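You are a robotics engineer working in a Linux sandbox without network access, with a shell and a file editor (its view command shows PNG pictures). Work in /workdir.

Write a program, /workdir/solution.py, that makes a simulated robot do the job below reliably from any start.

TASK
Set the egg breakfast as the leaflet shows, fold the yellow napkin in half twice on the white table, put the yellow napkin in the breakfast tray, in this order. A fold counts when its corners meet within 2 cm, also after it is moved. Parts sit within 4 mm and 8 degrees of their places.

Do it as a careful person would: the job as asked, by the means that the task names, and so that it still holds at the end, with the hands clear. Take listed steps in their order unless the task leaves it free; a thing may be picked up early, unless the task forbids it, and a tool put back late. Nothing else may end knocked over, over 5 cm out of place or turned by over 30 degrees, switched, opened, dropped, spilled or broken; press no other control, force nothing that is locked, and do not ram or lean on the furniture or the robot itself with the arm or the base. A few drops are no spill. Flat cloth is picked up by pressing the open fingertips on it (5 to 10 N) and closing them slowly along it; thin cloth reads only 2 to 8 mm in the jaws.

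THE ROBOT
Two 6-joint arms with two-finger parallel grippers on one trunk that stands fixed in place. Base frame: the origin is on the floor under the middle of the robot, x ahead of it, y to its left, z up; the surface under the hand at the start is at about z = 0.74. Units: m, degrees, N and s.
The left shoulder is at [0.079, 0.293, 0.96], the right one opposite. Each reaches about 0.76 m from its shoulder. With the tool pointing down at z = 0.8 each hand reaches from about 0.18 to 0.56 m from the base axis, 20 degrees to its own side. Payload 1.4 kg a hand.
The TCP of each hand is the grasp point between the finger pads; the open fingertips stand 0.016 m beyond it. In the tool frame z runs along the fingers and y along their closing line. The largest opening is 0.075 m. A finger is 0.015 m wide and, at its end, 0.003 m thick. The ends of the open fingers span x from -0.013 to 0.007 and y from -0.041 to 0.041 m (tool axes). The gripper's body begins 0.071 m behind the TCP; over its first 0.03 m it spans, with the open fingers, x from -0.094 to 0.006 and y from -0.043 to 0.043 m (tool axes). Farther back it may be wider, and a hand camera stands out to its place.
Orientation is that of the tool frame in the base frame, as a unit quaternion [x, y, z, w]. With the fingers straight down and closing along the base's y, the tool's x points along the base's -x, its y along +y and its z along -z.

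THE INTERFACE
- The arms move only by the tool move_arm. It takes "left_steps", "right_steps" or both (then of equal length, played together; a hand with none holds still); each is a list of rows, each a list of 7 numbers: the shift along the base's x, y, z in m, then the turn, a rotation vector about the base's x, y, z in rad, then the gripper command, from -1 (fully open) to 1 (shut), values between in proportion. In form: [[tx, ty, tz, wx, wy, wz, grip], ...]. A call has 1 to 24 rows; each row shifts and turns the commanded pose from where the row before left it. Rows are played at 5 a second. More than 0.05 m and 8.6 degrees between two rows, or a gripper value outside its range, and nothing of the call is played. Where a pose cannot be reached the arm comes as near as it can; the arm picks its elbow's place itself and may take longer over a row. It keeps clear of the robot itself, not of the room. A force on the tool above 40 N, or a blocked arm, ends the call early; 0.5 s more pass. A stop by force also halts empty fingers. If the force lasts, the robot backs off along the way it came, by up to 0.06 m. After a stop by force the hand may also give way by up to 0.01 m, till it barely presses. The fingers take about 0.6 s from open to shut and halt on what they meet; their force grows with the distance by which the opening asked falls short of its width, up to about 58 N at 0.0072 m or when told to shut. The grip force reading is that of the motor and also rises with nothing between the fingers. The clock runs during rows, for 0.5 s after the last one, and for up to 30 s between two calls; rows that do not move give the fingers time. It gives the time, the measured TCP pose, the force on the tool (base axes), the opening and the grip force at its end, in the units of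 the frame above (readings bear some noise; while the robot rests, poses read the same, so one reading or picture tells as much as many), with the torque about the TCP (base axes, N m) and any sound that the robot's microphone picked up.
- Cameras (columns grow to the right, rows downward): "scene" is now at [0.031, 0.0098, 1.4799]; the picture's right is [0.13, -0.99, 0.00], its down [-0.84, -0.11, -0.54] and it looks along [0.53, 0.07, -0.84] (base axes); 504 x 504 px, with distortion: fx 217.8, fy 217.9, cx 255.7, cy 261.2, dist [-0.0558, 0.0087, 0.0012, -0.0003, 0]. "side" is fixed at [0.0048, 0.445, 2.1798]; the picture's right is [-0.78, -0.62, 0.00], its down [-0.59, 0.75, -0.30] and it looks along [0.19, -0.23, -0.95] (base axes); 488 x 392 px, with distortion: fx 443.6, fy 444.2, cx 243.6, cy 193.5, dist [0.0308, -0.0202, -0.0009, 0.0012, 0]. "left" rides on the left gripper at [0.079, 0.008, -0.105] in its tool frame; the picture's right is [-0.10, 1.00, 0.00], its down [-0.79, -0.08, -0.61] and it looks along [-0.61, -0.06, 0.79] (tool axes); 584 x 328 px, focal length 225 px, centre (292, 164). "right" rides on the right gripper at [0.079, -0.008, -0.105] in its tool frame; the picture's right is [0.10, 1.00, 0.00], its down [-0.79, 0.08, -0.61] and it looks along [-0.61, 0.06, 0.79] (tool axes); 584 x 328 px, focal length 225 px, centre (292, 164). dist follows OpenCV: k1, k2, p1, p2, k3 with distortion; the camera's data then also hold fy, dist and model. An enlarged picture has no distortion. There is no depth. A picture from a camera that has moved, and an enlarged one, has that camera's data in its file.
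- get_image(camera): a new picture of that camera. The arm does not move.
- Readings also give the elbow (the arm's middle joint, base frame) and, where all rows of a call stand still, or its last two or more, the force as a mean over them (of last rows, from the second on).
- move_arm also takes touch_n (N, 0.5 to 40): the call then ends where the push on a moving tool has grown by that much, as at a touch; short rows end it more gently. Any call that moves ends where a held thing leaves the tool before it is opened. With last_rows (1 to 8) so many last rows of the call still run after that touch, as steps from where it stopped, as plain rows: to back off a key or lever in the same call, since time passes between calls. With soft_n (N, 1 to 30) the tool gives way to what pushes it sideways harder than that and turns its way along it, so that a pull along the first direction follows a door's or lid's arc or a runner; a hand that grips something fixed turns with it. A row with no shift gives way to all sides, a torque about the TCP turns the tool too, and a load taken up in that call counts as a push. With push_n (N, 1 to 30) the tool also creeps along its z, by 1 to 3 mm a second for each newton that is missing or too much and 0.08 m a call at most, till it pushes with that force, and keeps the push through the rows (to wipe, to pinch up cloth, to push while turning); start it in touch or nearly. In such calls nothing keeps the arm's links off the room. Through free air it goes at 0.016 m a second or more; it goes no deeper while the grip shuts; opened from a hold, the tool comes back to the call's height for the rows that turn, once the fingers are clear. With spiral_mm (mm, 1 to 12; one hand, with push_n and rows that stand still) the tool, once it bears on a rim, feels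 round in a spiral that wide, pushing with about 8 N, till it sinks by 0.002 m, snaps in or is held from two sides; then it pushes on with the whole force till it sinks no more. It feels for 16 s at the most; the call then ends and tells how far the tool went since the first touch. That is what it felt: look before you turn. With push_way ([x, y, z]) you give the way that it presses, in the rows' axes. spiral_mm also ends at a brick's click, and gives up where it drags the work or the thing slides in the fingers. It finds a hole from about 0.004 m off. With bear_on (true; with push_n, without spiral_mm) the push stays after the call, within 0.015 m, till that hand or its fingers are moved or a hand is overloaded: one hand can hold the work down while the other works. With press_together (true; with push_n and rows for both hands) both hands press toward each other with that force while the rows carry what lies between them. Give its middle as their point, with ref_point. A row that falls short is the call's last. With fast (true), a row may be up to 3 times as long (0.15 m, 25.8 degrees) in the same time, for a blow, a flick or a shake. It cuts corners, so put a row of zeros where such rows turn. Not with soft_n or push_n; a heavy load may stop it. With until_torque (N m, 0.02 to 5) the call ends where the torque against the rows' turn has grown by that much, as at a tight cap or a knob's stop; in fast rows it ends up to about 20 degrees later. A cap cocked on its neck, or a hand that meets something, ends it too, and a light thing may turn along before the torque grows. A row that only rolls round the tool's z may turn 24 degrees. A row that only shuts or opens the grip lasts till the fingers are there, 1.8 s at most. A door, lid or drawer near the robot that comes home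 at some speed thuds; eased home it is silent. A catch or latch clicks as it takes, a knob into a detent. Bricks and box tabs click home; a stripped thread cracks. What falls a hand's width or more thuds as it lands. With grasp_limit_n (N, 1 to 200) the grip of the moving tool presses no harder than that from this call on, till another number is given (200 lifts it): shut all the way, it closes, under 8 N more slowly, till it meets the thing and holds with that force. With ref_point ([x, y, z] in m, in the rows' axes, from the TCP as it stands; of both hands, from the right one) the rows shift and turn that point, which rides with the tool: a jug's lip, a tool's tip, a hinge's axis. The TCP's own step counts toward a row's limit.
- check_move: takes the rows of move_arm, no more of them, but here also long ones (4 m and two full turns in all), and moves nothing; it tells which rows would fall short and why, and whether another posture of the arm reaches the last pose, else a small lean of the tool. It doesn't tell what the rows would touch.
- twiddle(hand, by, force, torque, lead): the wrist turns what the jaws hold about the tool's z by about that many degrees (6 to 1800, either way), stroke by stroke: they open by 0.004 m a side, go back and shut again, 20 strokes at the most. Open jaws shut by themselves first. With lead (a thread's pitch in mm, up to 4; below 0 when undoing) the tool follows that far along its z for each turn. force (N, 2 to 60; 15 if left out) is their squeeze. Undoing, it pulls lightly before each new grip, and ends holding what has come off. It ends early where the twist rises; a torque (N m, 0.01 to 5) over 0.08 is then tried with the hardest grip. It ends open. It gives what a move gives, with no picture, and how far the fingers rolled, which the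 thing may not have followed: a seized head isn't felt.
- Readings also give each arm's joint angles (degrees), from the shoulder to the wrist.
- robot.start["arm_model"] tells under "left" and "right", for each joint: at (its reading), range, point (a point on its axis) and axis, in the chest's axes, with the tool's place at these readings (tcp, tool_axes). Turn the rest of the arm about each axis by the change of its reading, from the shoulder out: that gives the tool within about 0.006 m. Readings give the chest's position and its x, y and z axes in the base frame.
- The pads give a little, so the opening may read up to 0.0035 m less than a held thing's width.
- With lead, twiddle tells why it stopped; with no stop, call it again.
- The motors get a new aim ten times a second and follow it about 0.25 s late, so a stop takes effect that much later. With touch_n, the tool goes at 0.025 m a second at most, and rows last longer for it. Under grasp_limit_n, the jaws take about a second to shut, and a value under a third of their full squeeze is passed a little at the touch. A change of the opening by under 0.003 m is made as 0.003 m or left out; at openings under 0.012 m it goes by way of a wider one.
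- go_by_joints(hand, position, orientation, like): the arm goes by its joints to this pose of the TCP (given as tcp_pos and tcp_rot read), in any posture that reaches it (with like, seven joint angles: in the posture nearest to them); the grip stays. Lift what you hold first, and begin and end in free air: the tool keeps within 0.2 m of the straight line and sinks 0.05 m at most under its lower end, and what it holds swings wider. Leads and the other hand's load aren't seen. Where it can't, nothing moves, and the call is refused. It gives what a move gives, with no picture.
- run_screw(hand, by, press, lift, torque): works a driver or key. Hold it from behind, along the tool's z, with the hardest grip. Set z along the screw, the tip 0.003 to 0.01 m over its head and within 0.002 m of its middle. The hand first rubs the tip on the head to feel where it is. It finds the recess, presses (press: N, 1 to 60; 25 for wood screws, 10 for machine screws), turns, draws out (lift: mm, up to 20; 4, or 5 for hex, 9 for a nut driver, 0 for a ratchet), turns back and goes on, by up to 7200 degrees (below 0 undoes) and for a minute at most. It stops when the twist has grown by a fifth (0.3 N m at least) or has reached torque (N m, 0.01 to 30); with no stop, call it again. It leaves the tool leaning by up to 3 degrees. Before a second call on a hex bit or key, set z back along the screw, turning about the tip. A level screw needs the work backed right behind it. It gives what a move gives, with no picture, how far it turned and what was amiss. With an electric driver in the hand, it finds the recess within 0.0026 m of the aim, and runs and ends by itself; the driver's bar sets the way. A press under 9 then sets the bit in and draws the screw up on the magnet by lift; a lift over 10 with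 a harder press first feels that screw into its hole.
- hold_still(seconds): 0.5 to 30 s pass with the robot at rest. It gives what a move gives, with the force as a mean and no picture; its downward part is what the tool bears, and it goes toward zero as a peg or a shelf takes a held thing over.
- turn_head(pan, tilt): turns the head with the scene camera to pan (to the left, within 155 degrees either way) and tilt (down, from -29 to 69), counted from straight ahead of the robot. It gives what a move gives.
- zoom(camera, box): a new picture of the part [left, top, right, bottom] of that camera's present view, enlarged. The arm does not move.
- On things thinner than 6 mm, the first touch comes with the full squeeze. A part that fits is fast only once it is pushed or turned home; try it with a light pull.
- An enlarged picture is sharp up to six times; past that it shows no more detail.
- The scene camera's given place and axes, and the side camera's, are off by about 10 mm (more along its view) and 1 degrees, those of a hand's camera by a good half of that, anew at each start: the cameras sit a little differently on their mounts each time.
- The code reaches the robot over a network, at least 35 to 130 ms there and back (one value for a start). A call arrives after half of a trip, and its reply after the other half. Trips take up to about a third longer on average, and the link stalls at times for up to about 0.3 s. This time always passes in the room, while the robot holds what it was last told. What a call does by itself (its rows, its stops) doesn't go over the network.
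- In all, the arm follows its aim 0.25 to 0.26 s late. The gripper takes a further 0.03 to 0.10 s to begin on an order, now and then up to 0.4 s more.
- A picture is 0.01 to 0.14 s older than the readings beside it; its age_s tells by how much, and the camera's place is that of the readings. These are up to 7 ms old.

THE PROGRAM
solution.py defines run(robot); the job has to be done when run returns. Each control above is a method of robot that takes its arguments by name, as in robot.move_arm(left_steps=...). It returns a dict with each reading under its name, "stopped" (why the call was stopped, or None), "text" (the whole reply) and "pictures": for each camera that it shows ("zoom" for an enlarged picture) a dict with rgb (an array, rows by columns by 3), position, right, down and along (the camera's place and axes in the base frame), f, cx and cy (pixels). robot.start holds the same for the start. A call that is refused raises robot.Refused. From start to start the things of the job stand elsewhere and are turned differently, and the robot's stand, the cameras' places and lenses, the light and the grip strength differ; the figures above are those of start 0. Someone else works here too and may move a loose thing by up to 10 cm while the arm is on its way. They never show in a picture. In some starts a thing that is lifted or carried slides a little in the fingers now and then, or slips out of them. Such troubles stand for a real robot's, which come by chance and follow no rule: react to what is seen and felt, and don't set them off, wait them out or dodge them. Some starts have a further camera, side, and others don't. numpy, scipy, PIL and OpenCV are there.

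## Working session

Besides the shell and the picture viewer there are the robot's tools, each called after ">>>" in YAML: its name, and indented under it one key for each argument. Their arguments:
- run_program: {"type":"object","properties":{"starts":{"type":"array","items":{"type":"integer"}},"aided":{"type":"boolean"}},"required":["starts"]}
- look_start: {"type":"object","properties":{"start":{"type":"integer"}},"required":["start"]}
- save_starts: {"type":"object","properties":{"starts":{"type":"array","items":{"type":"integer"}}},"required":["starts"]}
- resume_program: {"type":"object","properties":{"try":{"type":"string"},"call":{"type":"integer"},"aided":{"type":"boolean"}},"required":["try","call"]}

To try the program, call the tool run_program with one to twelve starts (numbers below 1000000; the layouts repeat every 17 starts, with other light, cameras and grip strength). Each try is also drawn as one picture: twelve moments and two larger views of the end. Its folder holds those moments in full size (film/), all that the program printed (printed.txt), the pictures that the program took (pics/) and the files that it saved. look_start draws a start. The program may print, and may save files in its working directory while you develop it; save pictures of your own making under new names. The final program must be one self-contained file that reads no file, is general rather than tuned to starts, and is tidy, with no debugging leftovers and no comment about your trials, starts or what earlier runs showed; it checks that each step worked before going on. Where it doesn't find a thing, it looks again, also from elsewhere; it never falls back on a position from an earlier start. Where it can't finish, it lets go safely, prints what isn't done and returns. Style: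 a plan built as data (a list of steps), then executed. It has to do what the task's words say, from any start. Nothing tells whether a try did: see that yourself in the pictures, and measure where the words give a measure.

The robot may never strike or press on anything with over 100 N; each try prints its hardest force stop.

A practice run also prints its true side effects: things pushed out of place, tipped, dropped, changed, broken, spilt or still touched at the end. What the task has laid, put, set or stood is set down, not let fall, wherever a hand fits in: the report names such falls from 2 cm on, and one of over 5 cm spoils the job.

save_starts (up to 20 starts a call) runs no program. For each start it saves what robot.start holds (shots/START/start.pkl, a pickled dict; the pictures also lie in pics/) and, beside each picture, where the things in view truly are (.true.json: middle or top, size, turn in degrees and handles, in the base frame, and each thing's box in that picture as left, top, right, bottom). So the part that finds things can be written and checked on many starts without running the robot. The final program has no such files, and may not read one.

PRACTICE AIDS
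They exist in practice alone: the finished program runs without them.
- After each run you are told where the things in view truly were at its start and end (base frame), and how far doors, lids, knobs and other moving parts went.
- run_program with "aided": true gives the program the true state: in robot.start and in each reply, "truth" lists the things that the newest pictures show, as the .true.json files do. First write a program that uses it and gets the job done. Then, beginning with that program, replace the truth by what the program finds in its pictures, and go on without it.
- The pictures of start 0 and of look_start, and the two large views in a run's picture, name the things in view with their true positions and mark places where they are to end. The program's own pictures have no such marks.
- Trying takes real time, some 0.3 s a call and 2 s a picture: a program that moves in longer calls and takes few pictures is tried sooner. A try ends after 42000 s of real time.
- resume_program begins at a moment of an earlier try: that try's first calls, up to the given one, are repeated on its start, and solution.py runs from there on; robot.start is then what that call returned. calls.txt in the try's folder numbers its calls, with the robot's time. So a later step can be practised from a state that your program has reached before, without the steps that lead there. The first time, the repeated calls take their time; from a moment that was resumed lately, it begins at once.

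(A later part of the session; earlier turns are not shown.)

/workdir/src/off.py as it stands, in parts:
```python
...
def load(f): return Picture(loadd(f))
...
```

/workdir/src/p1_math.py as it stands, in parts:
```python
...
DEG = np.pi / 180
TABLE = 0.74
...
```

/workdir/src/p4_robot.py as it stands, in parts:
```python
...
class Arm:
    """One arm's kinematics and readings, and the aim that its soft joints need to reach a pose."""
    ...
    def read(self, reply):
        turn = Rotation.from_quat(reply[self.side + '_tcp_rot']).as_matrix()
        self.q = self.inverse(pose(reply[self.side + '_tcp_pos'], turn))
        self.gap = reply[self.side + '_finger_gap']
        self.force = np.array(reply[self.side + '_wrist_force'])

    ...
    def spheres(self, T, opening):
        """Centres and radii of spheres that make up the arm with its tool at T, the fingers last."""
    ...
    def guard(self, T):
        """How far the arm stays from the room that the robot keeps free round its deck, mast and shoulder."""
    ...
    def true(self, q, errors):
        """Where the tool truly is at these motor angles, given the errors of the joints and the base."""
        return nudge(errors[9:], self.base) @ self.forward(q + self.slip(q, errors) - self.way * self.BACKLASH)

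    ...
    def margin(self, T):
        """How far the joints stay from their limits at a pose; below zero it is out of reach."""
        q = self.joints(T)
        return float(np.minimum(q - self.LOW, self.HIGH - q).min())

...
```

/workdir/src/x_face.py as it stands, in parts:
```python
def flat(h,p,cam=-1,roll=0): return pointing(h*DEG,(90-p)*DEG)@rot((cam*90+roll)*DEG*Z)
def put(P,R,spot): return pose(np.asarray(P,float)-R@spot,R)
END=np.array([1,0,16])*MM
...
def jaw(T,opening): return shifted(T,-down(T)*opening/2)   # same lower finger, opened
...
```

```bash
cd /workdir && cat src/p7_cell.py src/dev.py src/x_face.py src/x_cone.py
```

```text
# ---------------------------------------------------------------- the work cell

SAFE = TABLE + 0.14


class Thing:
    """A shape at a pose."""

    def __init__(self, shape, T):
        self.shape, self.pose = shape, T

    def distance(self, points):
        return self.shape.distance(apply(inv(self.pose), points))


class Cell:
    """The robot together with what it knows of itself and of the tray."""

    def __init__(self, robot):
        self.body = Body(robot)
        self.belief = Belief(self.body)
        self.things = []
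        self.near, self.left = 0.0, 1.0

    def clearance(self, arm, T, opening, without=(), touching=False):
        """How far an arm with its tool at T stays from the table, the tray and the things.

        With `touching`, the fingers may touch the table and the tray's floor.
        """
        centres, radii = arm.spheres(T, opening)
        wall, floor = TRAY.distances(apply(inv(self.belief.tray), centres))
        floor = np.minimum(floor, outside(centres, [self.near, -2, 0], [2, self.left, TABLE]))
        if touching:
            floor[-2 * len(arm.FINGER):] = 1
        gaps = [wall, floor] + [thing.distance(centres) for thing in self.things if thing not in without]
        return float((np.min(gaps, axis=0) - radii).min())

    def apart(self, poses, opening=OPEN):
        """How far the arms stay from each other; one with no pose given stays where it is."""
        (a, ra), (b, rb) = (arm.spheres(poses[arm] if arm in poses else arm.target, opening) for arm in self.body.arms)
        return float((np.linalg.norm(a[:, None] - b, axis=2) - ra[:, None] - rb).min())

    def travel(self, targets, openings=None, load=0.0, speed=0.18):
        """Swings tools to their targets, as high as it takes to pass all else with a load that long."""
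        paths = {}
        for arm, T in targets.items():
            if arm.margin(T) < 0:
                raise Trouble(f'the {arm.side} arm cannot reach there')

            def room(P):
                return min(self.clearance(arm, shifted(P, -load * Z), OPEN), arm.guard(P), self.apart({arm: P}))

            wanted = min(30 * MM, room(arm.target) - MM, room(T) - MM)
            options = [arm.sweep(T, speed, rise * DEG) for rise in (0, 6, 13, 22, 35)]
            paths[arm] = max(options, key=lambda path: min(wanted, *map(room, path)))
        return self.body.move(paths, openings and {arm: [opening] for arm, opening in openings.items()}, rest=1)

    def park(self, *arms):
        """Swings arms to the sides, out of the scene camera's view of the table."""
        self.travel({arm: arm.forward(np.radians([72 * arm.sign, 14, 82, 80, 0, 0])) for arm in arms}, speed=0.22)

    def tray_view(self, arm, turn, tilt, lean, distance):
        """A reachable pose, clear of the table, from which the hand's camera has the tray in view."""
        centre = self.belief.tray[:3, 3]
        outward = unit((centre - arm.base) * [1, 1, 0])
        R = pointing(heading(outward) + turn * DEG, tilt * DEG, lean * DEG)
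        position = centre - R @ (arm.mount[:3, 3] + distance * unit([-0.35, 0, 1]))
        position[2] = max(position[2], SAFE)
        for back in np.arange(0, 0.4, 0.02):
            T = pose(position - back * outward, R)
            if arm.margin(T) > 4 * DEG:
                return T
        return None

    def calibrate(self, arm, views):
        body, belief, good = self.body, self.belief, 0
        for view in views:
            T = self.tray_view(arm, *view)
            if T is None:
                continue
            self.travel({arm: T})
            picture = belief.look(arm)
            belief.see_fingers(arm, picture)
            fit = belief.see_tray(arm, [picture], 40 * MM if good == 0 else 15 * MM)
            good += fit is not None
        return good

# ---- development only
import pickle, time, traceback, base64, zlib
np.set_printoptions(precision=2,suppress=True,linewidth=220,legacy='1.25')
def strip(r):
    return {a:(b if a!='pictures' else {c:{x:y for x,y in d.items() if x!='rgb'} for c,d in b.items()}) for a,b in r.items() if a!='text'}
class Recorder:
    def __init__(s,robot):
        s.robot=robot; s.start=robot.start; s.Refused=robot.Refused; s.log=[('start',{},strip(robot.start))]; s.truth={}; s.lines=[]; s.t=0; s.t0=time.time(); s.note(robot.start)
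    def note(s,r):
        s.t=r.get('t',s.t)
        if 'truth' in r:
            s.seen=r['truth']
            for n in {t['name'] for t in r['truth']}: s.truth[n]=[t for t in r['truth'] if t['name']==n]
    def __getattr__(s,name):
        def call(**k):
            r=getattr(s.robot,name)(**k); s.log.append((name,k,dict(strip(r),text=r.get('text','')[:3000]))); s.note(r)
            odd=[l for l in r.get('text','').split('\n') if l.strip() and not l.startswith(('t:','left_','right_','chest','head','truth','picture','zoom','scene')) and 'joints allow' not in l]
            if odd and name not in ('zoom','get_image'): s.say('!!',name,' | '.join(odd)[:300])
            return r
        return call
    def say(s,*a): s.lines.append(f'[{len(s.log)-1} t={s.t:.0f} r={time.time()-s.t0:.0f}] '+' '.join(map(str,a)))
def recorded(fn):
    def run(robot):
        rec=Recorder(robot)
        try: fn(rec)
        except Exception: print(traceback.format_exc()[-1500:])
        finally: pickle.dump(rec.log,open('log.pkl','wb')); open('log.txt','w').write('\n'.join(rec.lines)+'\n')
    return run
def mm(v): return np.round(np.asarray(v)*1000,1)
def true_pose(t): return pose([t['centre'][0],t['centre'][1],TABLE],rot(t['yaw']*DEG*Z))
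SIG={0: [0.46, -0.02], 1: [0.444, -0.028], 2: [0.522, -0.155], 3: [0.502, -0.083], 4: [0.393, -0.063], 5: [0.479, -0.115], 6: [0.467, -0.162], 7: [0.455, -0.119], 8: [0.491, -0.028], 9: [0.526, -0.123], 10: [0.525, -0.217], 11: [0.406, -0.057], 12: [0.461, -0.113], 13: [0.41, -0.108], 14: [0.477, -0.071], 15: [0.404, -0.137], 16: [0.495, -0.242]}
def layout(robot):
    c=np.array(robot.truth['breakfast tray'][0]['centre'][:2]); return min(SIG,key=lambda i:norm(c-SIG[i]))
def flat(h,p,cam=-1,roll=0): return pointing(h*DEG,(90-p)*DEG)@rot((cam*90+roll)*DEG*Z)
def put(P,R,spot): return pose(np.asarray(P,float)-R@spot,R)
END=np.array([1,0,16])*MM
def solve(c,a,P,R,give,opening=4*MM,spot=END,start=None,other=None,also=(),room=8*MM):
    """give: sd (deg) of turns about the wished tool axes"""
    give=np.array(give)*DEG; P=np.asarray(P,float)
    def parts(T,o=opening): return a.margin(T),a.guard(T),c.clearance(a,T,o,touching=True),c.apart({a:T,**(other or {})},o)
    def cost(x):
        T=put(P,R@rot(x),spot); v=((x/give)**2).sum()
        for U,o in [(T,opening)]+[f(T) for f in also]:
            m,g,k,p=parts(U,o)
            v+=(max(0,7*DEG-m)/(1.5*DEG))**2+(max(0,12*MM-g)/(3*MM))**2+(max(0,room-k)/(2*MM))**2+(max(0,60*MM-p)/(12*MM))**2
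        return v
    x=min([np.zeros(3)]+([] if start is None else [rotvec(R.T@start[:3,:3])]),key=cost); best=cost(x); step=12*DEG
    ways=np.vstack([np.eye(3),-np.eye(3)]+[[[s,t,0],[s,0,t],[0,s,t]] for s in(.7,-.7) for t in(.7,-.7)])
    while step>1*DEG:
        for k,d in enumerate(ways):
            v=cost(x+step*d)
            if v<best-1e-3: x,best=x+step*d,v; ways=np.roll(ways,-k,0); break
        else: step/=2
    T=put(P,R@rot(x),spot); m,g,k,p=parts(T); z=T[:3,2]
    a.why=f'[{a.side[0]} h{heading(z)/DEG:.0f} p{-np.arcsin(z[2])/DEG:.0f} x{(x/DEG).round().astype(int).tolist()} m{m/DEG:.0f} g{g*1e3:.0f} c{k*1e3:.0f} a{p*1e3:.0f} J{best:.0f}]'
    return T
def along(keys,speed,spot=END):
    """keys: {arm:[T...]} starting at the present pose"""
    P={a:np.array([apply(T,spot) for T in k]) for a,k in keys.items()}
    d=np.max([[max(norm(P[a][i+1]-P[a][i]),.14*norm(rotvec(k[i+1]@inv(k[i])))) for i in range(len(k)-1)] for a,k in keys.items()],axis=0)
    s=np.r_[0,np.cumsum(d+1e-6)]; e=np.interp(eased(s[-1],speed)*s[-1],s,np.arange(len(s))); out={}
    for a,k in keys.items():
        out[a]=[]
        for u in e:
            i=min(int(u),len(k)-2); f=u-i; out[a].append(put(P[a][i]+f*(P[a][i+1]-P[a][i]),blend(k[i],k[i+1],f)[:3,:3],spot))
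    return out
def follow(c,keys,speed=.08,label=None,rest=0,openings=None):
    paths=along({a:[a.target]+k for a,k in keys.items()},speed)
    m=min(a.margin(T) for a,P in paths.items() for T in P); g=min(a.guard(T) for a,P in paths.items() for T in P)
    r=c.body.move(paths,openings,free=False,rest=rest)
    if label: c.body.robot.say(label,f'm{m/DEG:.0f} g{g*1e3:.0f}',[(st(a),mm(a.pose[:3,3]-paths[a][-1][:3,3]).round().astype(int).tolist(),getattr(a,'why','')) for a in paths])
    if r['stopped']: raise Trouble('stopped')
def down(T): return -np.sign(T[2,1])*T[:3,1]      # towards the lower finger
def jaw(T,opening): return shifted(T,-down(T)*opening/2)   # same lower finger, opened
def shut_on(c,a,T,rows=7):
    os_=np.linspace(a.opening,0,rows+1)[1:]
    c.body.move({a:[jaw(T,o) for o in os_]},{a:np.r_[a.opening,os_]},rest=3,free=False)
def rub(c,a,p,q,yaw,force=4):
    body=c.body; R=pointing(yaw); by=np.r_[(q-p)[:2],0]
    T=solve(c,a,np.r_[p[:2],TABLE],R,(15,15,60),also=[lambda T:(shifted(T,by),4*MM),lambda T:(shifted(T,by+.06*Z),4*MM),lambda T:(shifted(T,.05*Z),4*MM)],room=12*MM); why=a.why
    c.travel({a:shifted(T,.05*Z)},{a:0.}); low=shifted(T,.016*Z); body.move({a:a.line(low,.07)},rest=1); body.settle({a:low},1.*MM,2)
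    T=shifted(T,getattr(a,'touch',0)*Z); press(body,{a:T},force); s0=st(a); p0=a.pose[:3,3]
    a.touch=apply(a.pose,END)[2]-TABLE; T=shifted(T,(a.pose[2,3]-T[2,3])*Z)
    U=shifted(T,by); a.push=-force*Z+.5*force*unit(by); body.play({a:[a.aim_at(P) for P in a.line(U,.045,start=T)+[U,U]]})
    body.robot.say('slid',why,s0,st(a),'touch',mm(a.touch),'wanted',mm(by[:2]),'got',mm((a.pose[:3,3]-p0)[:2]))
    a.push=np.zeros(3); U=shifted(T,np.r_[(a.pose[:3,3]-T[:3,3])[:2],0]); body.move({a:[shifted(U,z*Z) for z in (.001,.004,.01,.025,.045,.06)]},free=False)
def edge_grip(c,a,x,h=-60,look=True):
    t=getattr(a,'touch',0); at=lambda out,z:np.array([x,c.left+out*MM,TABLE+t+z*MM])
    T=solve(c,a,at(5,4),flat(h,25),(15,25,10),also=[lambda T:(jaw(shifted(T,[0,.045,-.042]),OPEN),OPEN),lambda T:(jaw(shifted(T,[0,.045,.026]),OPEN),OPEN)]); why=a.why
    K=lambda out,z:jaw(put(at(out,z),T[:3,:3],END),OPEN)
    c.travel({a:K(50,30)},{a:OPEN}); c.body.move(along({a:[a.target,K(50,-38)]},.08),rest=1); c.body.settle({a:K(50,-38)},1.5*MM,2)
    if look: eyes(c,[a],0)
    follow(c,{a:[K(14,-38),K(8,-18),K(5,4)]},.05,'scooped')
    if look: eyes(c,[a],0)
    shut_on(c,a,T); c.body.robot.say('edge grip',why,st(a))
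    if look: eyes(c,[a],0)
    return T
def gather(c,a,M,h,to,force=7,lift=0):
    body=c.body; k=stance(c,{a:np.r_[M[:2],TABLE,h,0,0]},OPEN,True); T=hand(k[a]); above=stance(c,moved(k,.06*Z),OPEN)
    c.travel(poses(above),{a:OPEN}); low=moved(k,.016*Z); body.move(through([above,low],.07),rest=1); body.settle(poses(low),1.5*MM,2)
    press(body,{a:T},4); a.touch=a.pose[2,3]-T[2,3]; T=shifted(T,a.touch*Z); s0=st(a)
    unload(body,{a:T},3*MM); press(body,{a:T},force); close(body,[a],to); body.robot.say('gathered',s0,st(a),'tilt',round(k[a][4]/DEG),'guard',mm(a.guard(T)))
    c.belief.look(a,tips(c,a)); a.push=np.zeros(3)
    body.move({a:[shifted(T,z*Z) for z in (.002,.005,.008)]},free=False); body.grip(a,max(to+.015,.045))
    follow(c,{a:[shifted(T,.05*Z),shifted(hand(above[a]),.02*Z)]},.08)
def enter(c,a,P,h,depth=.025,opening=.06,back=.045):
    P=np.r_[P[:2],TABLE+a.touch+.003]; way=level(h*DEG)
    T=solve(c,a,P+depth*way,flat(h,25,1),(10,20,10),also=[lambda T:(jaw(shifted(T,-back*way),opening),opening),lambda T:(jaw(shifted(T,.05*Z-back*way),opening),opening)],room=6*MM); why=a.why
    S=jaw(shifted(T,-back*way),opening); c.travel({a:shifted(S,.05*Z)},{a:opening}); c.body.move({a:a.line(shifted(S,.003*Z),.06)},rest=1); c.body.settle({a:shifted(S,.002*Z)},1.2*MM,2)
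    eyes(c,[a],0); c.shots('before entry')
    follow(c,{a:[jaw(T,opening)]},.035,'entered'); eyes(c,[a],0)
    shut_on(c,a,shifted(T,.006*Z),6); c.body.robot.say('tunnel grip',why,st(a)); eyes(c,[a],0)
def hfold(c,heads,width,tails,x0,y0):
    L,R=c.body.arms; robot=c.body.robot; last={a:a.target for a in (L,R)}; tail=np.mean(list(tails.values()))
    def keys(W,by={}):
        out={L:[],R:[]}
        for x,z,flip,*mix in W:
            for a in (L,R):
                P=np.array([x,y0+a.sign*width/2,TABLE+a.touch+z])+(tails[a]-tail)*(rot(flip*DEG*Y)@X)*(1 if flip>60 else [1,1,flip/60])+by.get(a,0)
                if mix: P[:2]=P[:2]*mix[0]+(1-mix[0])*P0[a][:2]
                last[a]=solve(c,a,P,flat(heads[a],30-flip/9,-a.sign,-a.sign*flip*.7),(15,20,35),start=last[a],other={b:last[b] for b in last if b is not a}); out[a].append(last[a])
        return out
    P0={a:apply(a.target,END) for a in (L,R)}; hang=.36-tail
    follow(c,keys([(x0+.03,.05,15,.15),(x0+.05,.12,50,.6),(x0+.05,.2,70,1),(x0+.02,hang+.02,80)]),.09,'hung',rest=3); c.shots('hung')
    follow(c,keys([(x0+.02,hang+.003,80),(x0+.075,hang-.035,90),(x0+.14,hang-.1,90),(x0+.21,hang-.175,90)]),.07,'laid half'); c.shots('laid half')
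    K=corners(robot); xe=(K[0,0]+K[1,0])/2+tail if not FAKE else x0+tail
    follow(c,keys([(xe+.1,.115,55),(xe+.04,.06,25),(xe+.005,.028,5)]),.07,'came back'); c.shots('came back')
    K=corners(robot); by={a:np.clip(np.r_[(K[i]-K[j])[:2],0],-.03,.03) for a,i,j in ((L,1,2),(R,0,3))}
    follow(c,keys([(xe+.005,.012,0)],by),.04,'placed',rest=1); c.shots('placed'); eyes(c,[L,R],0)
    T={a:a.target for a in (L,R)}; c.body.move({a:[jaw(T[a],o) for o in (.008,.016,.016)] for a in T},{a:[.016] for a in T},free=False)
    out={a:-unit(T[a][:3,2]*[1,1,0]) for a in T}
    follow(c,{a:[solve(c,a,apply(jaw(T[a],.016),END)+by,T[a][:3,:3],(15,15,15),.016) for by in (.035*out[a]+.012*Z,.05*out[a]+.06*Z)] for a in T},.05,'let go'); c.park(L,R); c.shots('fold 1')
def prepare(robot,sides=('left','right')):
    c=setup(robot,sides); virtual(c); top=robot.truth['white table'][0]['top']; c.near,c.left=top[0]-.34,top[1]+.7
    view=box(c.near-.02,c.near+.44,c.left-.44,c.left+.06,TABLE,TABLE+.05)
    def shots(label): c.belief.look(None,view); robot.say('   ',label,k3(robot),offs(corners(robot)),robot.truth['yellow napkin'][0].get('top_z'))
    c.shots=shots; return c
FAKE=False
def flatv(v): return np.r_[v[:2],0]
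def trail(centre,gyration,path):
    """centre and turn of a sheet that a fingertip draws along the path"""
    r=(path[0]-centre)[:2]; turn=0; out=[]
    for a,b in zip(path,path[1:]):
        u=(b-a)[:2]; w=(r[0]*u[1]-r[1]*u[0])/(gyration**2+r@r); turn+=w
        r=np.array([r[0]*np.cos(w)-r[1]*np.sin(w),r[0]*np.sin(w)+r[1]*np.cos(w)]); out.append(turn)
    return np.array(out)
def plan_drag(c,Q,goal,turn,spots):
    """Q: outline, Q[0] the leading corner"""
    centre=Q.mean(0); g=np.linspace(.05,.95,10); pts=np.array([Q[0]+s*(Q[1]-Q[0])+t*(Q[3]-Q[0]) for s in g for t in g]); gy=np.linalg.norm(pts-centre,axis=1).mean(); best=None
    s=np.linspace(0,1,25)[:,None]
    for p in spots:
      for bulge in (0,-.08,.08,-.16,.16,-.24):
        w=turn
        for _ in range(2):
            q=goal+rot(w*Z)@(p-Q[0]); path=p+s*(q-p)+4*s*(1-s)*bulge*np.cross(q-p,Z); ws=trail(centre,gy,path); w=ws[-1]
        J=((w-turn)/(4*DEG))**2+(bulge/.12)**2+(max(0,path[:,1].max()-c.left+.013)/.002)**2+(max(0,max(c.near+.02,.265)-path[:,0].min())/.005)**2+(max(0,.06-(p-centre)@unit(q-p)*(norm(q-p)<.2)-.06*(norm(q-p)>=.2))/.03)**2+(max(0,np.linalg.norm(path-[.06,.3,TABLE],axis=1).max()-.48)/.02)**2
        if best is None or J<best[0]: best=J,path,w,bulge
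    return best
def drag(c,a,path,force=8):
    body=c.body; by=flatv(path[-1]-path[0]); P=lambda T,i,z=0:(shifted(T,flatv(path[i]-path[0])+z*Z),4*MM)
    T=solve(c,a,np.r_[path[0][:2],TABLE],pointing(0),(15,15,90),also=[lambda T:P(T,-1),lambda T:P(T,12),lambda T:P(T,-1,.06),lambda T:P(T,0,.05)],room=12*MM); why=a.why
    c.travel({a:shifted(T,.06*Z)},{a:0.}); low=shifted(T,.022*Z); body.move({a:a.line(low,.07)},rest=1); body.settle({a:low},1.*MM,2)
    T=shifted(T,getattr(a,'touch',0)*Z); press(body,{a:T},force); s0=st(a); p0=a.pose[:3,3]
    a.touch=apply(a.pose,END)[2]-TABLE; T=shifted(T,(a.pose[2,3]-T[2,3])*Z)
    d=np.r_[0,np.cumsum(np.linalg.norm(np.diff(path,axis=0),axis=1))]; e=eased(d[-1],.06)*d[-1]; pts=np.array([np.interp(e,d,k) for k in (path-path[0]).T]).T; aims=[]; last=np.zeros(3)
    for p in pts:
        a.push=-force*Z+.4*force*unit(flatv(p-last)); last=p; aims.append(a.aim_at(shifted(T,flatv(p))))
    mid=[]
    for part in np.array_split(np.array(aims+aims[-1:]*2),1+len(aims)//14):
        body.play({a:list(part)}); mid.append(st(a))
    body.robot.say('dragged',why,s0,mid,'touch',mm(a.touch),'wanted',mm(by[:2]),'got',mm((a.pose[:3,3]-p0)[:2]))
    a.touch=apply(a.pose,END)[2]-TABLE
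    a.push=np.zeros(3); U=shifted(T,a.pose[:3,3]-T[:3,3]); body.move({a:[shifted(U,z*Z) for z in (.001,.004,.01,.025,.045,.06)]},free=False)
def outline(K,n):
    """the ideal outline after n folds, leading corner first, anticlockwise"""
    if n==0: return K[[2,3,0,1]]
    if n==1:
        S,F=K[[2,3]].mean(0),K[[0,1]].mean(0); w=.172*np.cross(Z,unit(flatv(F-S))); return np.array([S,F,F+w,S+w])
def bring(c,a,Q,goal_x,edge_heading,n):
    Q=np.c_[Q[:,:2],np.full(4,TABLE)]; e,f=unit(Q[1]-Q[0]),unit(Q[3]-Q[0]); turn=wrap(edge_heading*DEG-heading(e))
    spots=[Q[0]+s*e+t*f for s in((.05,.08,.11,.14) if n==0 else (.045,.06,.08)) for t in(np.arange(.03,.32,.02) if n==0 else (.025,.04,.06))]
    J,path,w,b=plan_drag(c,Q,np.array([goal_x,c.left+.032,TABLE]),turn,spots)
    c.body.robot.say('plan',f'J{J:.1f} turn {turn/DEG:.0f} {w/DEG:.0f} bulge {b}',mm(path[0]-Q[0]),mm(path[0]),mm(path[-1])); drag(c,a,path)
    return apply(pose(path[-1],rot(w*Z))@pose(-path[0]),Q)
def take(c,a,corner,bisector,depth=.032):
    t=a.touch-1.5*MM; h=np.clip(bisector,-65,-45); way=level((h+bisector)/2*DEG); depth=min(depth,(corner[1]-c.left-.004)/-way[1]); tip=np.r_[(corner+depth*way)[:2],TABLE+t+3*MM]
    T=solve(c,a,tip,flat(h,25),(15,25,10),also=[lambda T:(jaw(shifted(T,[0,.045,-.028]),.06),.06),lambda T:(jaw(shifted(T,[0,.045,.026]),.06),.06)]); why=a.why
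    back=-unit(flatv(T[:3,2])); K=lambda out,z:jaw(shifted(T,out*MM*back+z*MM*Z),.06)
    c.travel({a:K(50,30)},{a:.06}); c.body.move(along({a:[a.target,K(50,-25)]},.08),rest=1); c.body.settle({a:K(50,-25)},1.5*MM,2); eyes(c,[a],0)
    follow(c,{a:[K(15,-25),K(11,-8),K(5,2),K(0,4)]},.05,'scooped'); eyes(c,[a],0)
    T=shifted(T,4*MM*Z); shut_on(c,a,T,5); c.body.robot.say('taken',why,st(a),'tip-corner',mm(apply(a.pose,END)-corner)); eyes(c,[a],0)
    if a.gap<.3*MM or a.gap>12*MM: raise Trouble('no grip')
    return T
def cone(c,a,A,target,beta,k,z1,alpha,slack,lead=1.3,speed=.09,looks=(6,9,11)):
    robot=c.body.robot; T0=a.target; G=apply(a.pose,END); B=target(); e=unit(flatv(A-B)); f=np.cross(e,Z); b=beta*DEG
    along_,inward=(A-G)@e,(G-A)@f; floor=TABLE+a.touch-1.5*MM; G=np.r_[G[:2],floor]
    R0=T0[:3,:3]; level0=flat(heading(R0[:,2])/DEG,0); R1=rot(alpha*DEG*f)@level0; last=T0; keys=[]
    end=lambda B:np.r_[(B+(along_+slack)*e+inward*f)[:2],floor]
    E=E0=end(B); robot.say('cone','along',mm(along_),'inward',mm(inward),'yaw',round(heading(f)/DEG))
    for i in range(1,13):
        ph=i*np.pi/12; u=i/12; M=(G+E0)/2; r=norm(G-E0)/2; rho=r*(1-k*np.sin(ph))
        p=M+rho*(np.sin(ph)*np.cos(b)*f+np.cos(ph)*e+np.sin(ph)*np.sin(b)*Z)+(E-E0)*(1 if i>10 else .6); p[2]=max(p[2],floor+z1)
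        R=blend(pose(rotation=R0),pose(rotation=R1),min(1,u*lead))[:3,:3]
        last=solve(c,a,p,R,(15,25,20),start=last,room=10*MM); keys.append(last)
        if i in looks or i==12:
            follow(c,{a:keys},speed,f'arc {i}',rest=i==12); keys=[]; c.shots(f'arc {i}')
            if i>8: eyes(c,[a],0); E=E0+np.clip(end(target())-E0,-.04,.04)*(not FAKE)
    return e
def let(c,a,way,opening=.022):
    T=a.target; c.body.grip(a,opening,2); eyes(c,[a],0); back=-T[:3,2]
    follow(c,{a:[solve(c,a,apply(T,END)+by,T[:3,:3],(15,15,15),opening) for by in (.02*back+.008*way,.04*back+.015*Z+.012*way,.05*back+.07*Z)]},.05,'let go',rest=2); eyes(c,[a],0)
def carry(c,a,corner,bisector,side=.172):
    robot=c.body.robot; tray=c.belief.tray; bed=apply(tray,[0,-.057,.006]); T0=a.target; G=apply(a.pose,END); inset=(G-corner)@level(bisector*DEG)
    h=min((wrap(heading(tray[:3,0])+(45+90*k)*DEG) for k in range(4)),key=lambda h:abs(h+45*DEG)); d=level(h); length=side*2**.5-inset
    bed=bed+(a.touch-1.5*MM)*Z; far=bed+side*.707*d; hh=heading(T0[:3,2])/DEG-bisector+h/DEG; last=T0; keys=[]
    def go(W,label,speed=.09):
        nonlocal last; keys=[]
        for P,p in W: last=solve(c,a,P,flat(hh,p),(15,25,15),start=last,room=12*MM); keys.append(last)
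        follow(c,{a:keys},speed,label,rest=1); c.shots(label); eyes(c,[a],0)
    top=far-.05*d+(length+.03)*Z
    go([(G+.04*Z+.005*d,27),(G+.13*Z+.04*d,35),(G+(length+.03)*Z+.11*d,45)],'lifted')
    go([((G+.11*d)*[.5,.5,0]+top*[.5,.5,1],45),(top,45)],'over',.12)
    go([(far-.055*d+(length-.03)*Z,45),(far-.1*d+(length-.075)*Z,45)],'touched',.07)
    go([(far-.17*d+.065*Z,45),(far-(length-.008)*d+.022*Z,55),(far-(length-.004)*d+.012*Z,65)],'laid',.07)
    let(c,a,-d*0)
    robot.say('bed',mm(bed),'stack wanted',mm(bed-side*.707*d))
```

```bash
cd /workdir && cat src/x_cloth.py src/e15.py tmp/fake.py
```

```text
VIEWS=[(0,10,0,.42),(35,10,-15,.38),(-30,25,10,.34)]
def setup(robot,sides):
    c=Cell(robot); body=c.body; b=c.belief
    T=true_pose(robot.truth['breakfast tray'][0]); b.put_tray(T); c.park(*body.arms)
    p=b.look(None,apply(T,box(-.145,.145,-.2,.2,0,.02)))
    b.put_tray(T,1*MM,.4*DEG)
    f=b.see_tray(None,[p],30*MM)
    for a in body.arms[::-1]:
        if a.side in sides:
            c.calibrate(a,VIEWS)
            if a.side=='right': c.park(a)
    return c
def corners(robot): return np.array(robot.truth['yellow napkin'][0]['own_corners'])
def shot(c,label='',around=None):
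    robot=c.body.robot; K=corners(robot); y=c.belief.tray[1,3]
    c.belief.look(None,box(.2,.68,y+.08,y+.56) if around is None else around)
    t=robot.truth['yellow napkin'][0]
    robot.say(label,mm(corners(robot)).astype(int).tolist(),t.get('top_z'),t.get('lies_open'))
def st(arm): return f'z{mm(arm.pose[2,3]-TABLE)} F{arm.force[2]} g{mm(arm.gap)}'
def pairs(K): return 'd01 %d d23 %d d03 %d d12 %d'%tuple(1000*norm(K[i,:2]-K[j,:2]) for i,j in ((0,1),(2,3),(0,3),(1,2)))
def level(h): return np.array([np.cos(h),np.sin(h),0])
def virtual(c):
    for (x,r),sh in zip(TRAY.RINGS,(CUP,SALT,PEPPER,CUP)):
        T=c.belief.tray@pose([x,TRAY.RING_Y,TRAY.FLOOR]); c.things.append(Thing(sh,T))
        if sh is CUP: c.things.append(Thing(BROWN_EGG,shifted(T,.019*Z)))
def hand(k):
    R=pointing(*k[3:]); return pose(k[:3]-R@np.array([np.clip(k[4]/.3,0,1)*6*MM,0,16*MM]),R)
def poses(ks): return {a:hand(k) for a,k in ks.items()}
def stance(c,wish,opening,flat=False,start=None):
    arms=list(wish)
    def make(x): return {a:np.r_[wish[a][:4],x[2*i:2*i+2]] for i,a in enumerate(arms)}
    x0=np.concatenate([wish[a][4:] for a in arms])
    def parts(x):
        Ts=poses(make(x))
        return min(a.margin(shifted(T,.02*Z*flat)) for a,T in Ts.items()),min(c.clearance(a,T,opening,touching=True) for a,T in Ts.items()),c.apart(Ts,opening)
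    def cost(x):
        Ts=poses(make(x)); v=((x-x0)**2).sum()/.5**2+(max(0,50*MM-c.apart(Ts,opening))/(10*MM))**2
        for a,T in Ts.items(): v+=(max(0,8*DEG-a.margin(shifted(T,.02*Z*flat)))/(2.5*DEG))**2+(max(0,12*MM-min(a.guard(T),c.clearance(a,T,opening,touching=True)))/(4*MM))**2
        return v
    x=x0.copy() if start is None else np.concatenate([start[a][4:] for a in arms]); best=cost(x); step=12*DEG
    ways=np.eye(len(x))[::2 if flat else 1]
    while step>1*DEG:
        for d in np.vstack([ways,-ways]):
            v=cost(x+step*d)
            if v<best-1e-4: x,best=x+step*d,v; break
        else: step/=2
    c.why=parts(x),best
    return make(x)
def route(c,first,wishes,opening=4*MM):
    ks=[first]; worst=np.ones(3)
    for w in wishes: ks.append(stance(c,w,opening,start=ks[-1])); worst=np.minimum(worst,c.why[0])
    c.worst=f'margin {worst[0]/DEG:.0f} clear {worst[1]*1000:.0f} apart {worst[2]*1000:.0f}'
    return ks
def through(ks,speed):
    keys={a:np.array([k[a] for k in ks]) for a in ks[0]}
    d=np.max([np.maximum(np.linalg.norm(np.diff(k[:,:3],axis=0),axis=1),.14*np.linalg.norm(np.diff(k[:,3:],axis=0),axis=1)) for k in keys.values()],axis=0)
    s=np.r_[0,np.cumsum(d+1e-6)]; e=eased(s[-1],speed)*s[-1]
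    return {a:[hand(r) for r in np.array([np.interp(e,s,c) for c in k.T]).T] for a,k in keys.items()}
def go(c,first,wishes,speed=.08,label='go',rest=0,opening=4*MM):
    ks=route(c,first,wishes,opening); paths=through(ks,speed)
    m=min(a.margin(T) for a,P in paths.items() for T in P)
    r=c.body.move(paths,free=False,rest=rest)
    c.body.robot.say(label,c.worst,f'{m/DEG:.0f}',[(st(a),mm(a.pose[:3,3]-paths[a][-1][:3,3]).round().astype(int).tolist(),(ks[-1][a][4:]/DEG).round().astype(int).tolist()) for a in paths])
    if r['stopped']: raise Trouble('stopped')
    return ks[-1]
def pair(c,M,z,h,half,tilts=(0,0),leans=(0,0)):
    return {a:np.r_[M[:2]+s*half*level(h)[:2],TABLE+z,h-np.pi*f,t,l*(1-2*f)] for a,s,t,l,f in zip(c.body.arms,(1,-1),tilts,leans,(half<.11,0))}
def moved(ks,by): return {a:k+np.r_[by,0,0,0] for a,k in ks.items()}
def press(body,Ts,force):
    aims={}
    for a,T in Ts.items():
        a.push=np.zeros(3); aims[a]=[a.aim_at(P) for P in a.line(T,.035)]
        for k in (.33,.66,1,1,1): a.push=-k*force*Z; aims[a].append(a.aim_at(T))
    return body.play(aims)
def unload(body,Ts,by):
    for a in Ts: a.push=np.zeros(3)
    body.move({a:[shifted(T,by*Z)]*2 for a,T in Ts.items()},free=False)
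def close(body,arms,to,step=7*MM):
    o=min(a.opening for a in arms); n=max(1,int(round(abs(o-to)/step)))+2*(to==0)
    body.play({a:[shifted(a.aim,(-1)**k*.0002*Y*(k<n-1)) for k in range(n)] for a in arms},{a:np.linspace(o,to,n+1-2*(to==0))[1:] for a in arms})
def pinch(c,ks,force=8,stages=(.055,),opening=OPEN,look=False):
    body=c.body; robot=body.robot; ks=stance(c,ks,opening,True); Ts=poses(ks); why=c.why
    above=stance(c,moved(ks,.06*Z),opening)
    c.travel(poses(above),{a:opening for a in ks})
    low=moved(ks,.016*Z); body.move(through([above,low],.07),rest=1); body.settle(poses(low),1.5*MM,2)
    rep=lambda n:robot.say(n,[(st(a),mm(a.pose[:2,3]-T[:2,3]).round().astype(int).tolist()) for a,T in Ts.items()])
    robot.say('stance',[round(k[4]/DEG) for k in ks.values()],mm(why[0][1:]),round(why[0][0]/DEG))
    press(body,Ts,4); rep('touched')
    Ts={a:shifted(T,(a.pose[2,3]-T[2,3])*Z) for a,T in Ts.items()}
    for to in (*stages,0):
        unload(body,Ts,4*MM); press(body,Ts,force); close(body,ks,to); rep(f'closed {to}')
        if look:
            for a in Ts: c.belief.look(a,apply(a.pose,box(-.03,.03,-.05,.05,-.01,.016)))
    for a in Ts: a.push=np.zeros(3); a.touch=Ts[a][2,3]-hand(ks[a])[2,3]
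    return {a:k+np.r_[0,0,a.touch,0,0,0] for a,k in ks.items()}
def let_go(c,k,way,by=.05):
    c.body.play({a:[a.aim]*2 for a in k},{a:[14*MM] for a in k})
    return go(c,k,[moved(k,by*way),moved(k,by*way+.04*Z),moved(k,by*way+.09*Z)],.06,'let go',opening=14*MM)
def lift_and_lay(c,k,end,h2,way,leans,shots,hang=.14,widen=0,drag=.03,floor=0.):
    L,R=c.body.arms; M=(k[L][:3]+k[R][:3])/2; e=k[L][:3]-k[R][:3]; h=heading(e); half=norm(e[:2])/2+widen
    dz=lambda w:{a:v+np.r_[0,0,a.touch,0,0,0] for a,v in w.items()}
    tilts=[k[a][4] for a in (L,R)]; s=-np.sign(way@level(h2+np.pi/2)); leans=s*np.array(leans)*DEG; top=hang+.015+floor
    S=end-(hang+drag)*way
    W=[pair(c,M,z,h,half,tilts) for z in (.04,.1,top)]+[pair(c,M+(S-M)*f,top,h+(h2-h)*f,half,tilts,leans*f) for f in np.linspace(0,1,7)[1:]]
    k=go(c,k,map(dz,W),label='lifted',rest=2); shots('lifted')
    W=[pair(c,S+(hang+.005)*f*way,top+(floor+.012-top)*f,h2,half,tilts,leans) for f in (.25,.5,.75,1)]+[pair(c,end,floor+.009,h2,half,tilts,leans)]
    k=go(c,k,map(dz,W),label='laid'); shots('laid')
    return k
def tips(c,a,r=.05): return apply(a.pose,box(-.03,.03,-r,r,-.02,.016))
def eyes(c,arms,r=.05):
    for a in arms: c.belief.look(a,tips(c,a,r) if r else None)
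def k3(robot): return mm(corners(robot)-[0,0,TABLE]).round().astype(int).tolist()
def offs(K): return ' '.join(f'{i}{j}:{mm(K[i]-K[j]).round().astype(int).tolist()}' for i,j in ((0,3),(1,2),(0,1),(3,2)) if norm(K[i]-K[j])<.12)
def slide(c,a,p,q,yaw,force=4):
    body=c.body; k={a:np.r_[p[:2],TABLE,yaw,0,0]}; k=stance(c,k,4*MM); above=stance(c,moved(k,.05*Z),4*MM,start=k)
    c.travel(poses(above),{a:0.}); low=moved(k,.014*Z); body.move(through([above,low],.07),rest=1); body.settle(poses(low),1.*MM,2)
    T=hand(k[a]); T=shifted(T,getattr(a,'touch',0)*Z); press(body,{a:T},force); s0=st(a); p0=a.pose[:3,3]
    U=shifted(T,np.r_[(q-p)[:2],0]); body.play({a:[a.aim_at(P) for P in a.line(U,.03,start=T)+[U,U]]})
    body.robot.say('slid',s0,st(a),'wanted',mm((q-p)[:2]),'got',mm((a.pose[:3,3]-p0)[:2]))
    a.push=np.zeros(3); U=shifted(T,np.r_[(a.pose[:3,3]-T[:3,3])[:2],0]); body.move({a:[shifted(U,z*Z) for z in (.003,.008,.02,.04,.06)]},free=False)
@recorded
def run(robot):
    V={0:(50,.1,.012,110,.004),4:(50,.1,.025,110,.008),6:(35,.05,.012,110,.004),9:(65,.1,.012,110,.004),10:(50,.1,.012,130,.002),13:(50,.2,.012,110,.004),14:(50,.03,.012,95,.004),8:(42,.1,.012,120,-.006),
       2:(50,.1,.012,110,.004),16:(58,.06,.012,110,.004)}[layout(robot)]
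    robot.say('variant',V); c=prepare(robot,['left']); L,R=c.body.arms; now=lambda:corners(robot)
    x=max(c.near+.045,.345 if c.left<.38 else .32)
    Q=bring(c,L,outline(now(),0),max(x,min(now()[2,0],x+.03)),-95,0); c.shots('brought'); eyes(c,[L],0)
    if not FAKE: Q=outline(now(),0)
    take(c,L,Q[0],heading(Q[2]-Q[0])/DEG); e=cone(c,L,Q[0],lambda:Q[1] if FAKE else now()[3],*V); let(c,L,e); c.park(L); c.shots('FOLD 1')
    K=now() if not FAKE else Q[[2,2,1,1]]
    if max(norm(K[2]-K[3]),norm(K[0]-K[1]))>.06: return
    Q=bring(c,L,outline(K,1),x+.02,-90,1); c.shots('brought'); eyes(c,[L],0)
    if not FAKE: Q=outline(now(),1)
    take(c,L,Q[0],heading(Q[1]-Q[0])/DEG+45); e=cone(c,L,Q[0],lambda:Q[1] if FAKE else now()[[0,1]].mean(0),V[0]+10,*V[1:]); let(c,L,e); c.park(L); c.shots('FOLD 2')
    K=now() if not FAKE else Q[[1,1,1,1]]
    if np.ptp(K,axis=0).max()>.06: return
    S=K.mean(0); f=np.cross(e,Z); Q=np.array([S,S+.172*f,S+.172*(e+f),S+.168*e])
    Q=bring(c,L,Q,x+.01,-100,2); c.shots('brought'); eyes(c,[L],0); S=Q[0] if FAKE else now().mean(0)
    bis=heading(Q[2]-Q[0])/DEG; take(c,L,S,bis); carry(c,L,S,bis); c.park(L); c.belief.look(None,apply(c.belief.tray,box(-.145,.145,-.2,.2,0,.02))); c.shots('DONE')
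# dry run with a fake robot: ideal kinematics, no pictures
import sys
exec(open('src/off.py').read()); exec(open('src/dev.py').read()); exec(open('src/x_cloth.py').read()); exec(open('src/x_face.py').read()); exec(open('src/x_cone.py').read()); exec(open('src/x_flap.py').read()); exec(open(sys.argv[1]).read())
import os
class Fake:
    class Refused(Exception): pass
    def __init__(s,i):
        s.start=pickle.load(open(f'shots/{i}/start.pkl','rb')); tr=json.load(open(f'shots/{i}/pics/000_scene.true.json')); s.start['truth']=tr if isinstance(tr,list) else tr['things']
        s.T={a:pose(s.start[a+'_tcp_pos'],Rotation.from_quat(s.start[a+'_tcp_rot']).as_matrix()) for a in ('left','right')}; s.t=0
    def move_arm(s,left_steps=(),right_steps=(),**k):
        r=dict(stopped=None,text='')
        for a,rows in (('left',left_steps),('right',right_steps)):
            for w in rows: s.T[a]=nudge(np.array(w[:6]),s.T[a][:3,3])@s.T[a]
            r.update({a+'_tcp_pos':s.T[a][:3,3],a+'_tcp_rot':Rotation.from_matrix(s.T[a][:3,:3]).as_quat(),a+'_finger_gap':.002,a+'_wrist_force':[0,0,0],a+'_gripper_force':0})
        s.t+=.2*max(len(left_steps),len(right_steps))+.5; r['t']=s.t
        return r
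def setup(robot,sides):
    c=Cell(robot); c.belief.put_tray(true_pose(robot.truth['breakfast tray'][0])); c.park(*c.body.arms); return c
def shot(*a): pass
Arm.give=lambda s,q:np.zeros(6)
Belief.look=lambda *a:None
FAKE=True
Arm.learn=lambda s,b:None
Arm.FRICTION=Arm.FRICTION*1e-3
for i in map(int,sys.argv[2:]):
    f=Fake(i); os.chdir('tmp'); run(f); os.chdir('..'); print(i,open('tmp/log.txt').read()[-int(os.environ.get('N',300)):])
```

```bash
cd /workdir && cat > tmp/g.py <<'E'
exec(open('src/off.py').read()); exec(open('src/x_cloth.py').read()); exec(open('src/x_face.py').read())
st=pickle.load(open('shots/1/start.pkl','rb')); R=Arm('right',st); L=Arm('left',st)
for y in (0.0,0.12,0.24):
  for cam in (1,-1):
    print('y',y,'cam',cam,'  rows pitch, cols heading 0,15,30,45,60,75,90: xmin..xmax')
    for p in (25,35,45,55):
        row=[]
        for h in (0,15,30,45,60,75,90):
            ok=[]
            for x in np.arange(.2,.62,.01):
                T=jaw(put([x,y,TABLE+.003],flat(h,p,cam),END),.04); C,r=R.spheres(T,.04)
                if R.margin(T)>5*DEG and R.guard(T)>.012 and (C[:-28,2]-r[:-28]).min()>TABLE+.008: ok.append(x)
            row.append(f'{ok[0]:.2f}-{ok[-1]:.2f}' if ok else '    -    ')
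        print('  ',p,' '.join(row))
E
python3 tmp/g.py
```

```text
y 0.0 cam 1   rows pitch, cols heading 0,15,30,45,60,75,90: xmin..xmax
   25 0.52-0.61 0.41-0.61 0.40-0.61 0.38-0.61 0.33-0.61 0.32-0.61 0.29-0.56
   35 0.60-0.61 0.39-0.61 0.33-0.61 0.33-0.61 0.33-0.61 0.31-0.60 0.29-0.55
   45     -     0.41-0.61 0.32-0.61 0.32-0.61 0.32-0.61 0.31-0.58 0.29-0.53
   55     -     0.43-0.61 0.30-0.61 0.31-0.61 0.31-0.59 0.30-0.56 0.29-0.52
y 0.0 cam -1   rows pitch, cols heading 0,15,30,45,60,75,90: xmin..xmax
   25 0.39-0.61 0.42-0.61 0.43-0.61 0.42-0.61 0.39-0.61 0.36-0.37     -    
   35 0.35-0.61 0.36-0.61 0.36-0.61 0.36-0.61 0.34-0.55 0.31-0.33     -    
   45 0.32-0.61 0.33-0.61 0.33-0.61 0.32-0.61 0.31-0.50 0.30-0.31     -    
   55 0.27-0.59 0.29-0.61 0.30-0.61 0.31-0.61 0.30-0.48 0.30-0.30     -    
y 0.12 cam 1   rows pitch, cols heading 0,15,30,45,60,75,90: xmin..xmax
   25     -     0.43-0.61 0.38-0.61 0.35-0.61 0.33-0.61 0.32-0.58 0.29-0.53
   35     -     0.50-0.61 0.33-0.61 0.33-0.61 0.33-0.60 0.31-0.56 0.29-0.51
   45     -     0.55-0.61 0.35-0.61 0.32-0.60 0.32-0.57 0.31-0.53 0.29-0.49
   55     -     0.58-0.58 0.36-0.57 0.31-0.56 0.31-0.53 0.30-0.50 0.29-0.46
y 0.12 cam -1   rows pitch, cols heading 0,15,30,45,60,75,90: xmin..xmax
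   25 0.38-0.57 0.41-0.61 0.41-0.61 0.40-0.61 0.38-0.61 0.35-0.55 0.31-0.33
   35 0.35-0.54 0.36-0.60 0.36-0.61 0.35-0.61 0.33-0.61 0.30-0.46 0.28-0.28
   45 0.32-0.50 0.33-0.56 0.33-0.60 0.32-0.61 0.31-0.61 0.30-0.42     -    
   55 0.27-0.45 0.29-0.51 0.30-0.55 0.31-0.57 0.30-0.58 0.30-0.40     -    
y 0.24 cam 1   rows pitch, cols heading 0,15,30,45,60,75,90: xmin..xmax
   25     -     0.52-0.57 0.36-0.58 0.34-0.57 0.33-0.54 0.32-0.50 0.29-0.45
   35     -         -     0.39-0.55 0.33-0.54 0.33-0.52 0.31-0.48 0.29-0.43
   45     -         -     0.43-0.51 0.32-0.50 0.32-0.48 0.31-0.44 0.29-0.40
   55     -         -     0.45-0.45 0.31-0.45 0.31-0.43 0.30-0.40 0.29-0.35
y 0.24 cam -1   rows pitch, cols heading 0,15,30,45,60,75,90: xmin..xmax
   25     -     0.40-0.43 0.40-0.53 0.39-0.57 0.37-0.58 0.34-0.57 0.30-0.43
   35     -     0.36-0.38 0.36-0.49 0.35-0.53 0.32-0.55 0.30-0.55 0.28-0.36
   45     -         -     0.33-0.43 0.32-0.48 0.31-0.51 0.30-0.51 0.28-0.32
   55     -         -     0.30-0.34 0.31-0.41 0.30-0.44 0.30-0.45 0.28-0.30
```

```bash
cd /workdir && python3 - <<'E'
import json
for i in range(17):
    t=json.load(open(f'shots/{i}/pics/000_scene.true.json')); t=t if isinstance(t,list) else t['things']
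    s=json.load(open(f'shots/{i}/pics/000_side.true.json')) if __import__('os').path.exists(f'shots/{i}/pics/000_side.true.json') else []
    s=s if isinstance(s,list) else s['things']
    for x in t+s:
        if x['name']=='leaflet': print(i,{k:v for k,v in x.items() if k in('centre','size','yaw','tilt')}); break
E
grep -h "top_z\|0\.7[5-9]" runs/01[014]_start*/log.txt | grep -i "fold\|let\|done" | cut -c1-170 | head -20
```

```text
13 {'centre': [0.738, -0.011, 0.873], 'size': [0.42, 0.193, 0.265], 'yaw': -99.0, 'tilt': 0}
[35 t=83 r=419] fold 1 [[233, 189, 740], [550, 358, 740], [522, 345, 749], [246, 200, 740]] 0.777 0.39
[35 t=97 r=471] fold 1 [[448, -33, 784], [592, 255, 740], [301, 288, 740], [389, 7, 766]] 0.793 0.52
[26 t=60 r=256] fold 1 [[455, 111, 740], [464, 263, 740], [438, 257, 740], [449, 144, 740]] 0.783 0.28
[36 t=86 r=295] fold 1 [[618, 19, 740], [557, 372, 740], [289, 342, 740], [316, -16, 740]] 0.756 0.83
```

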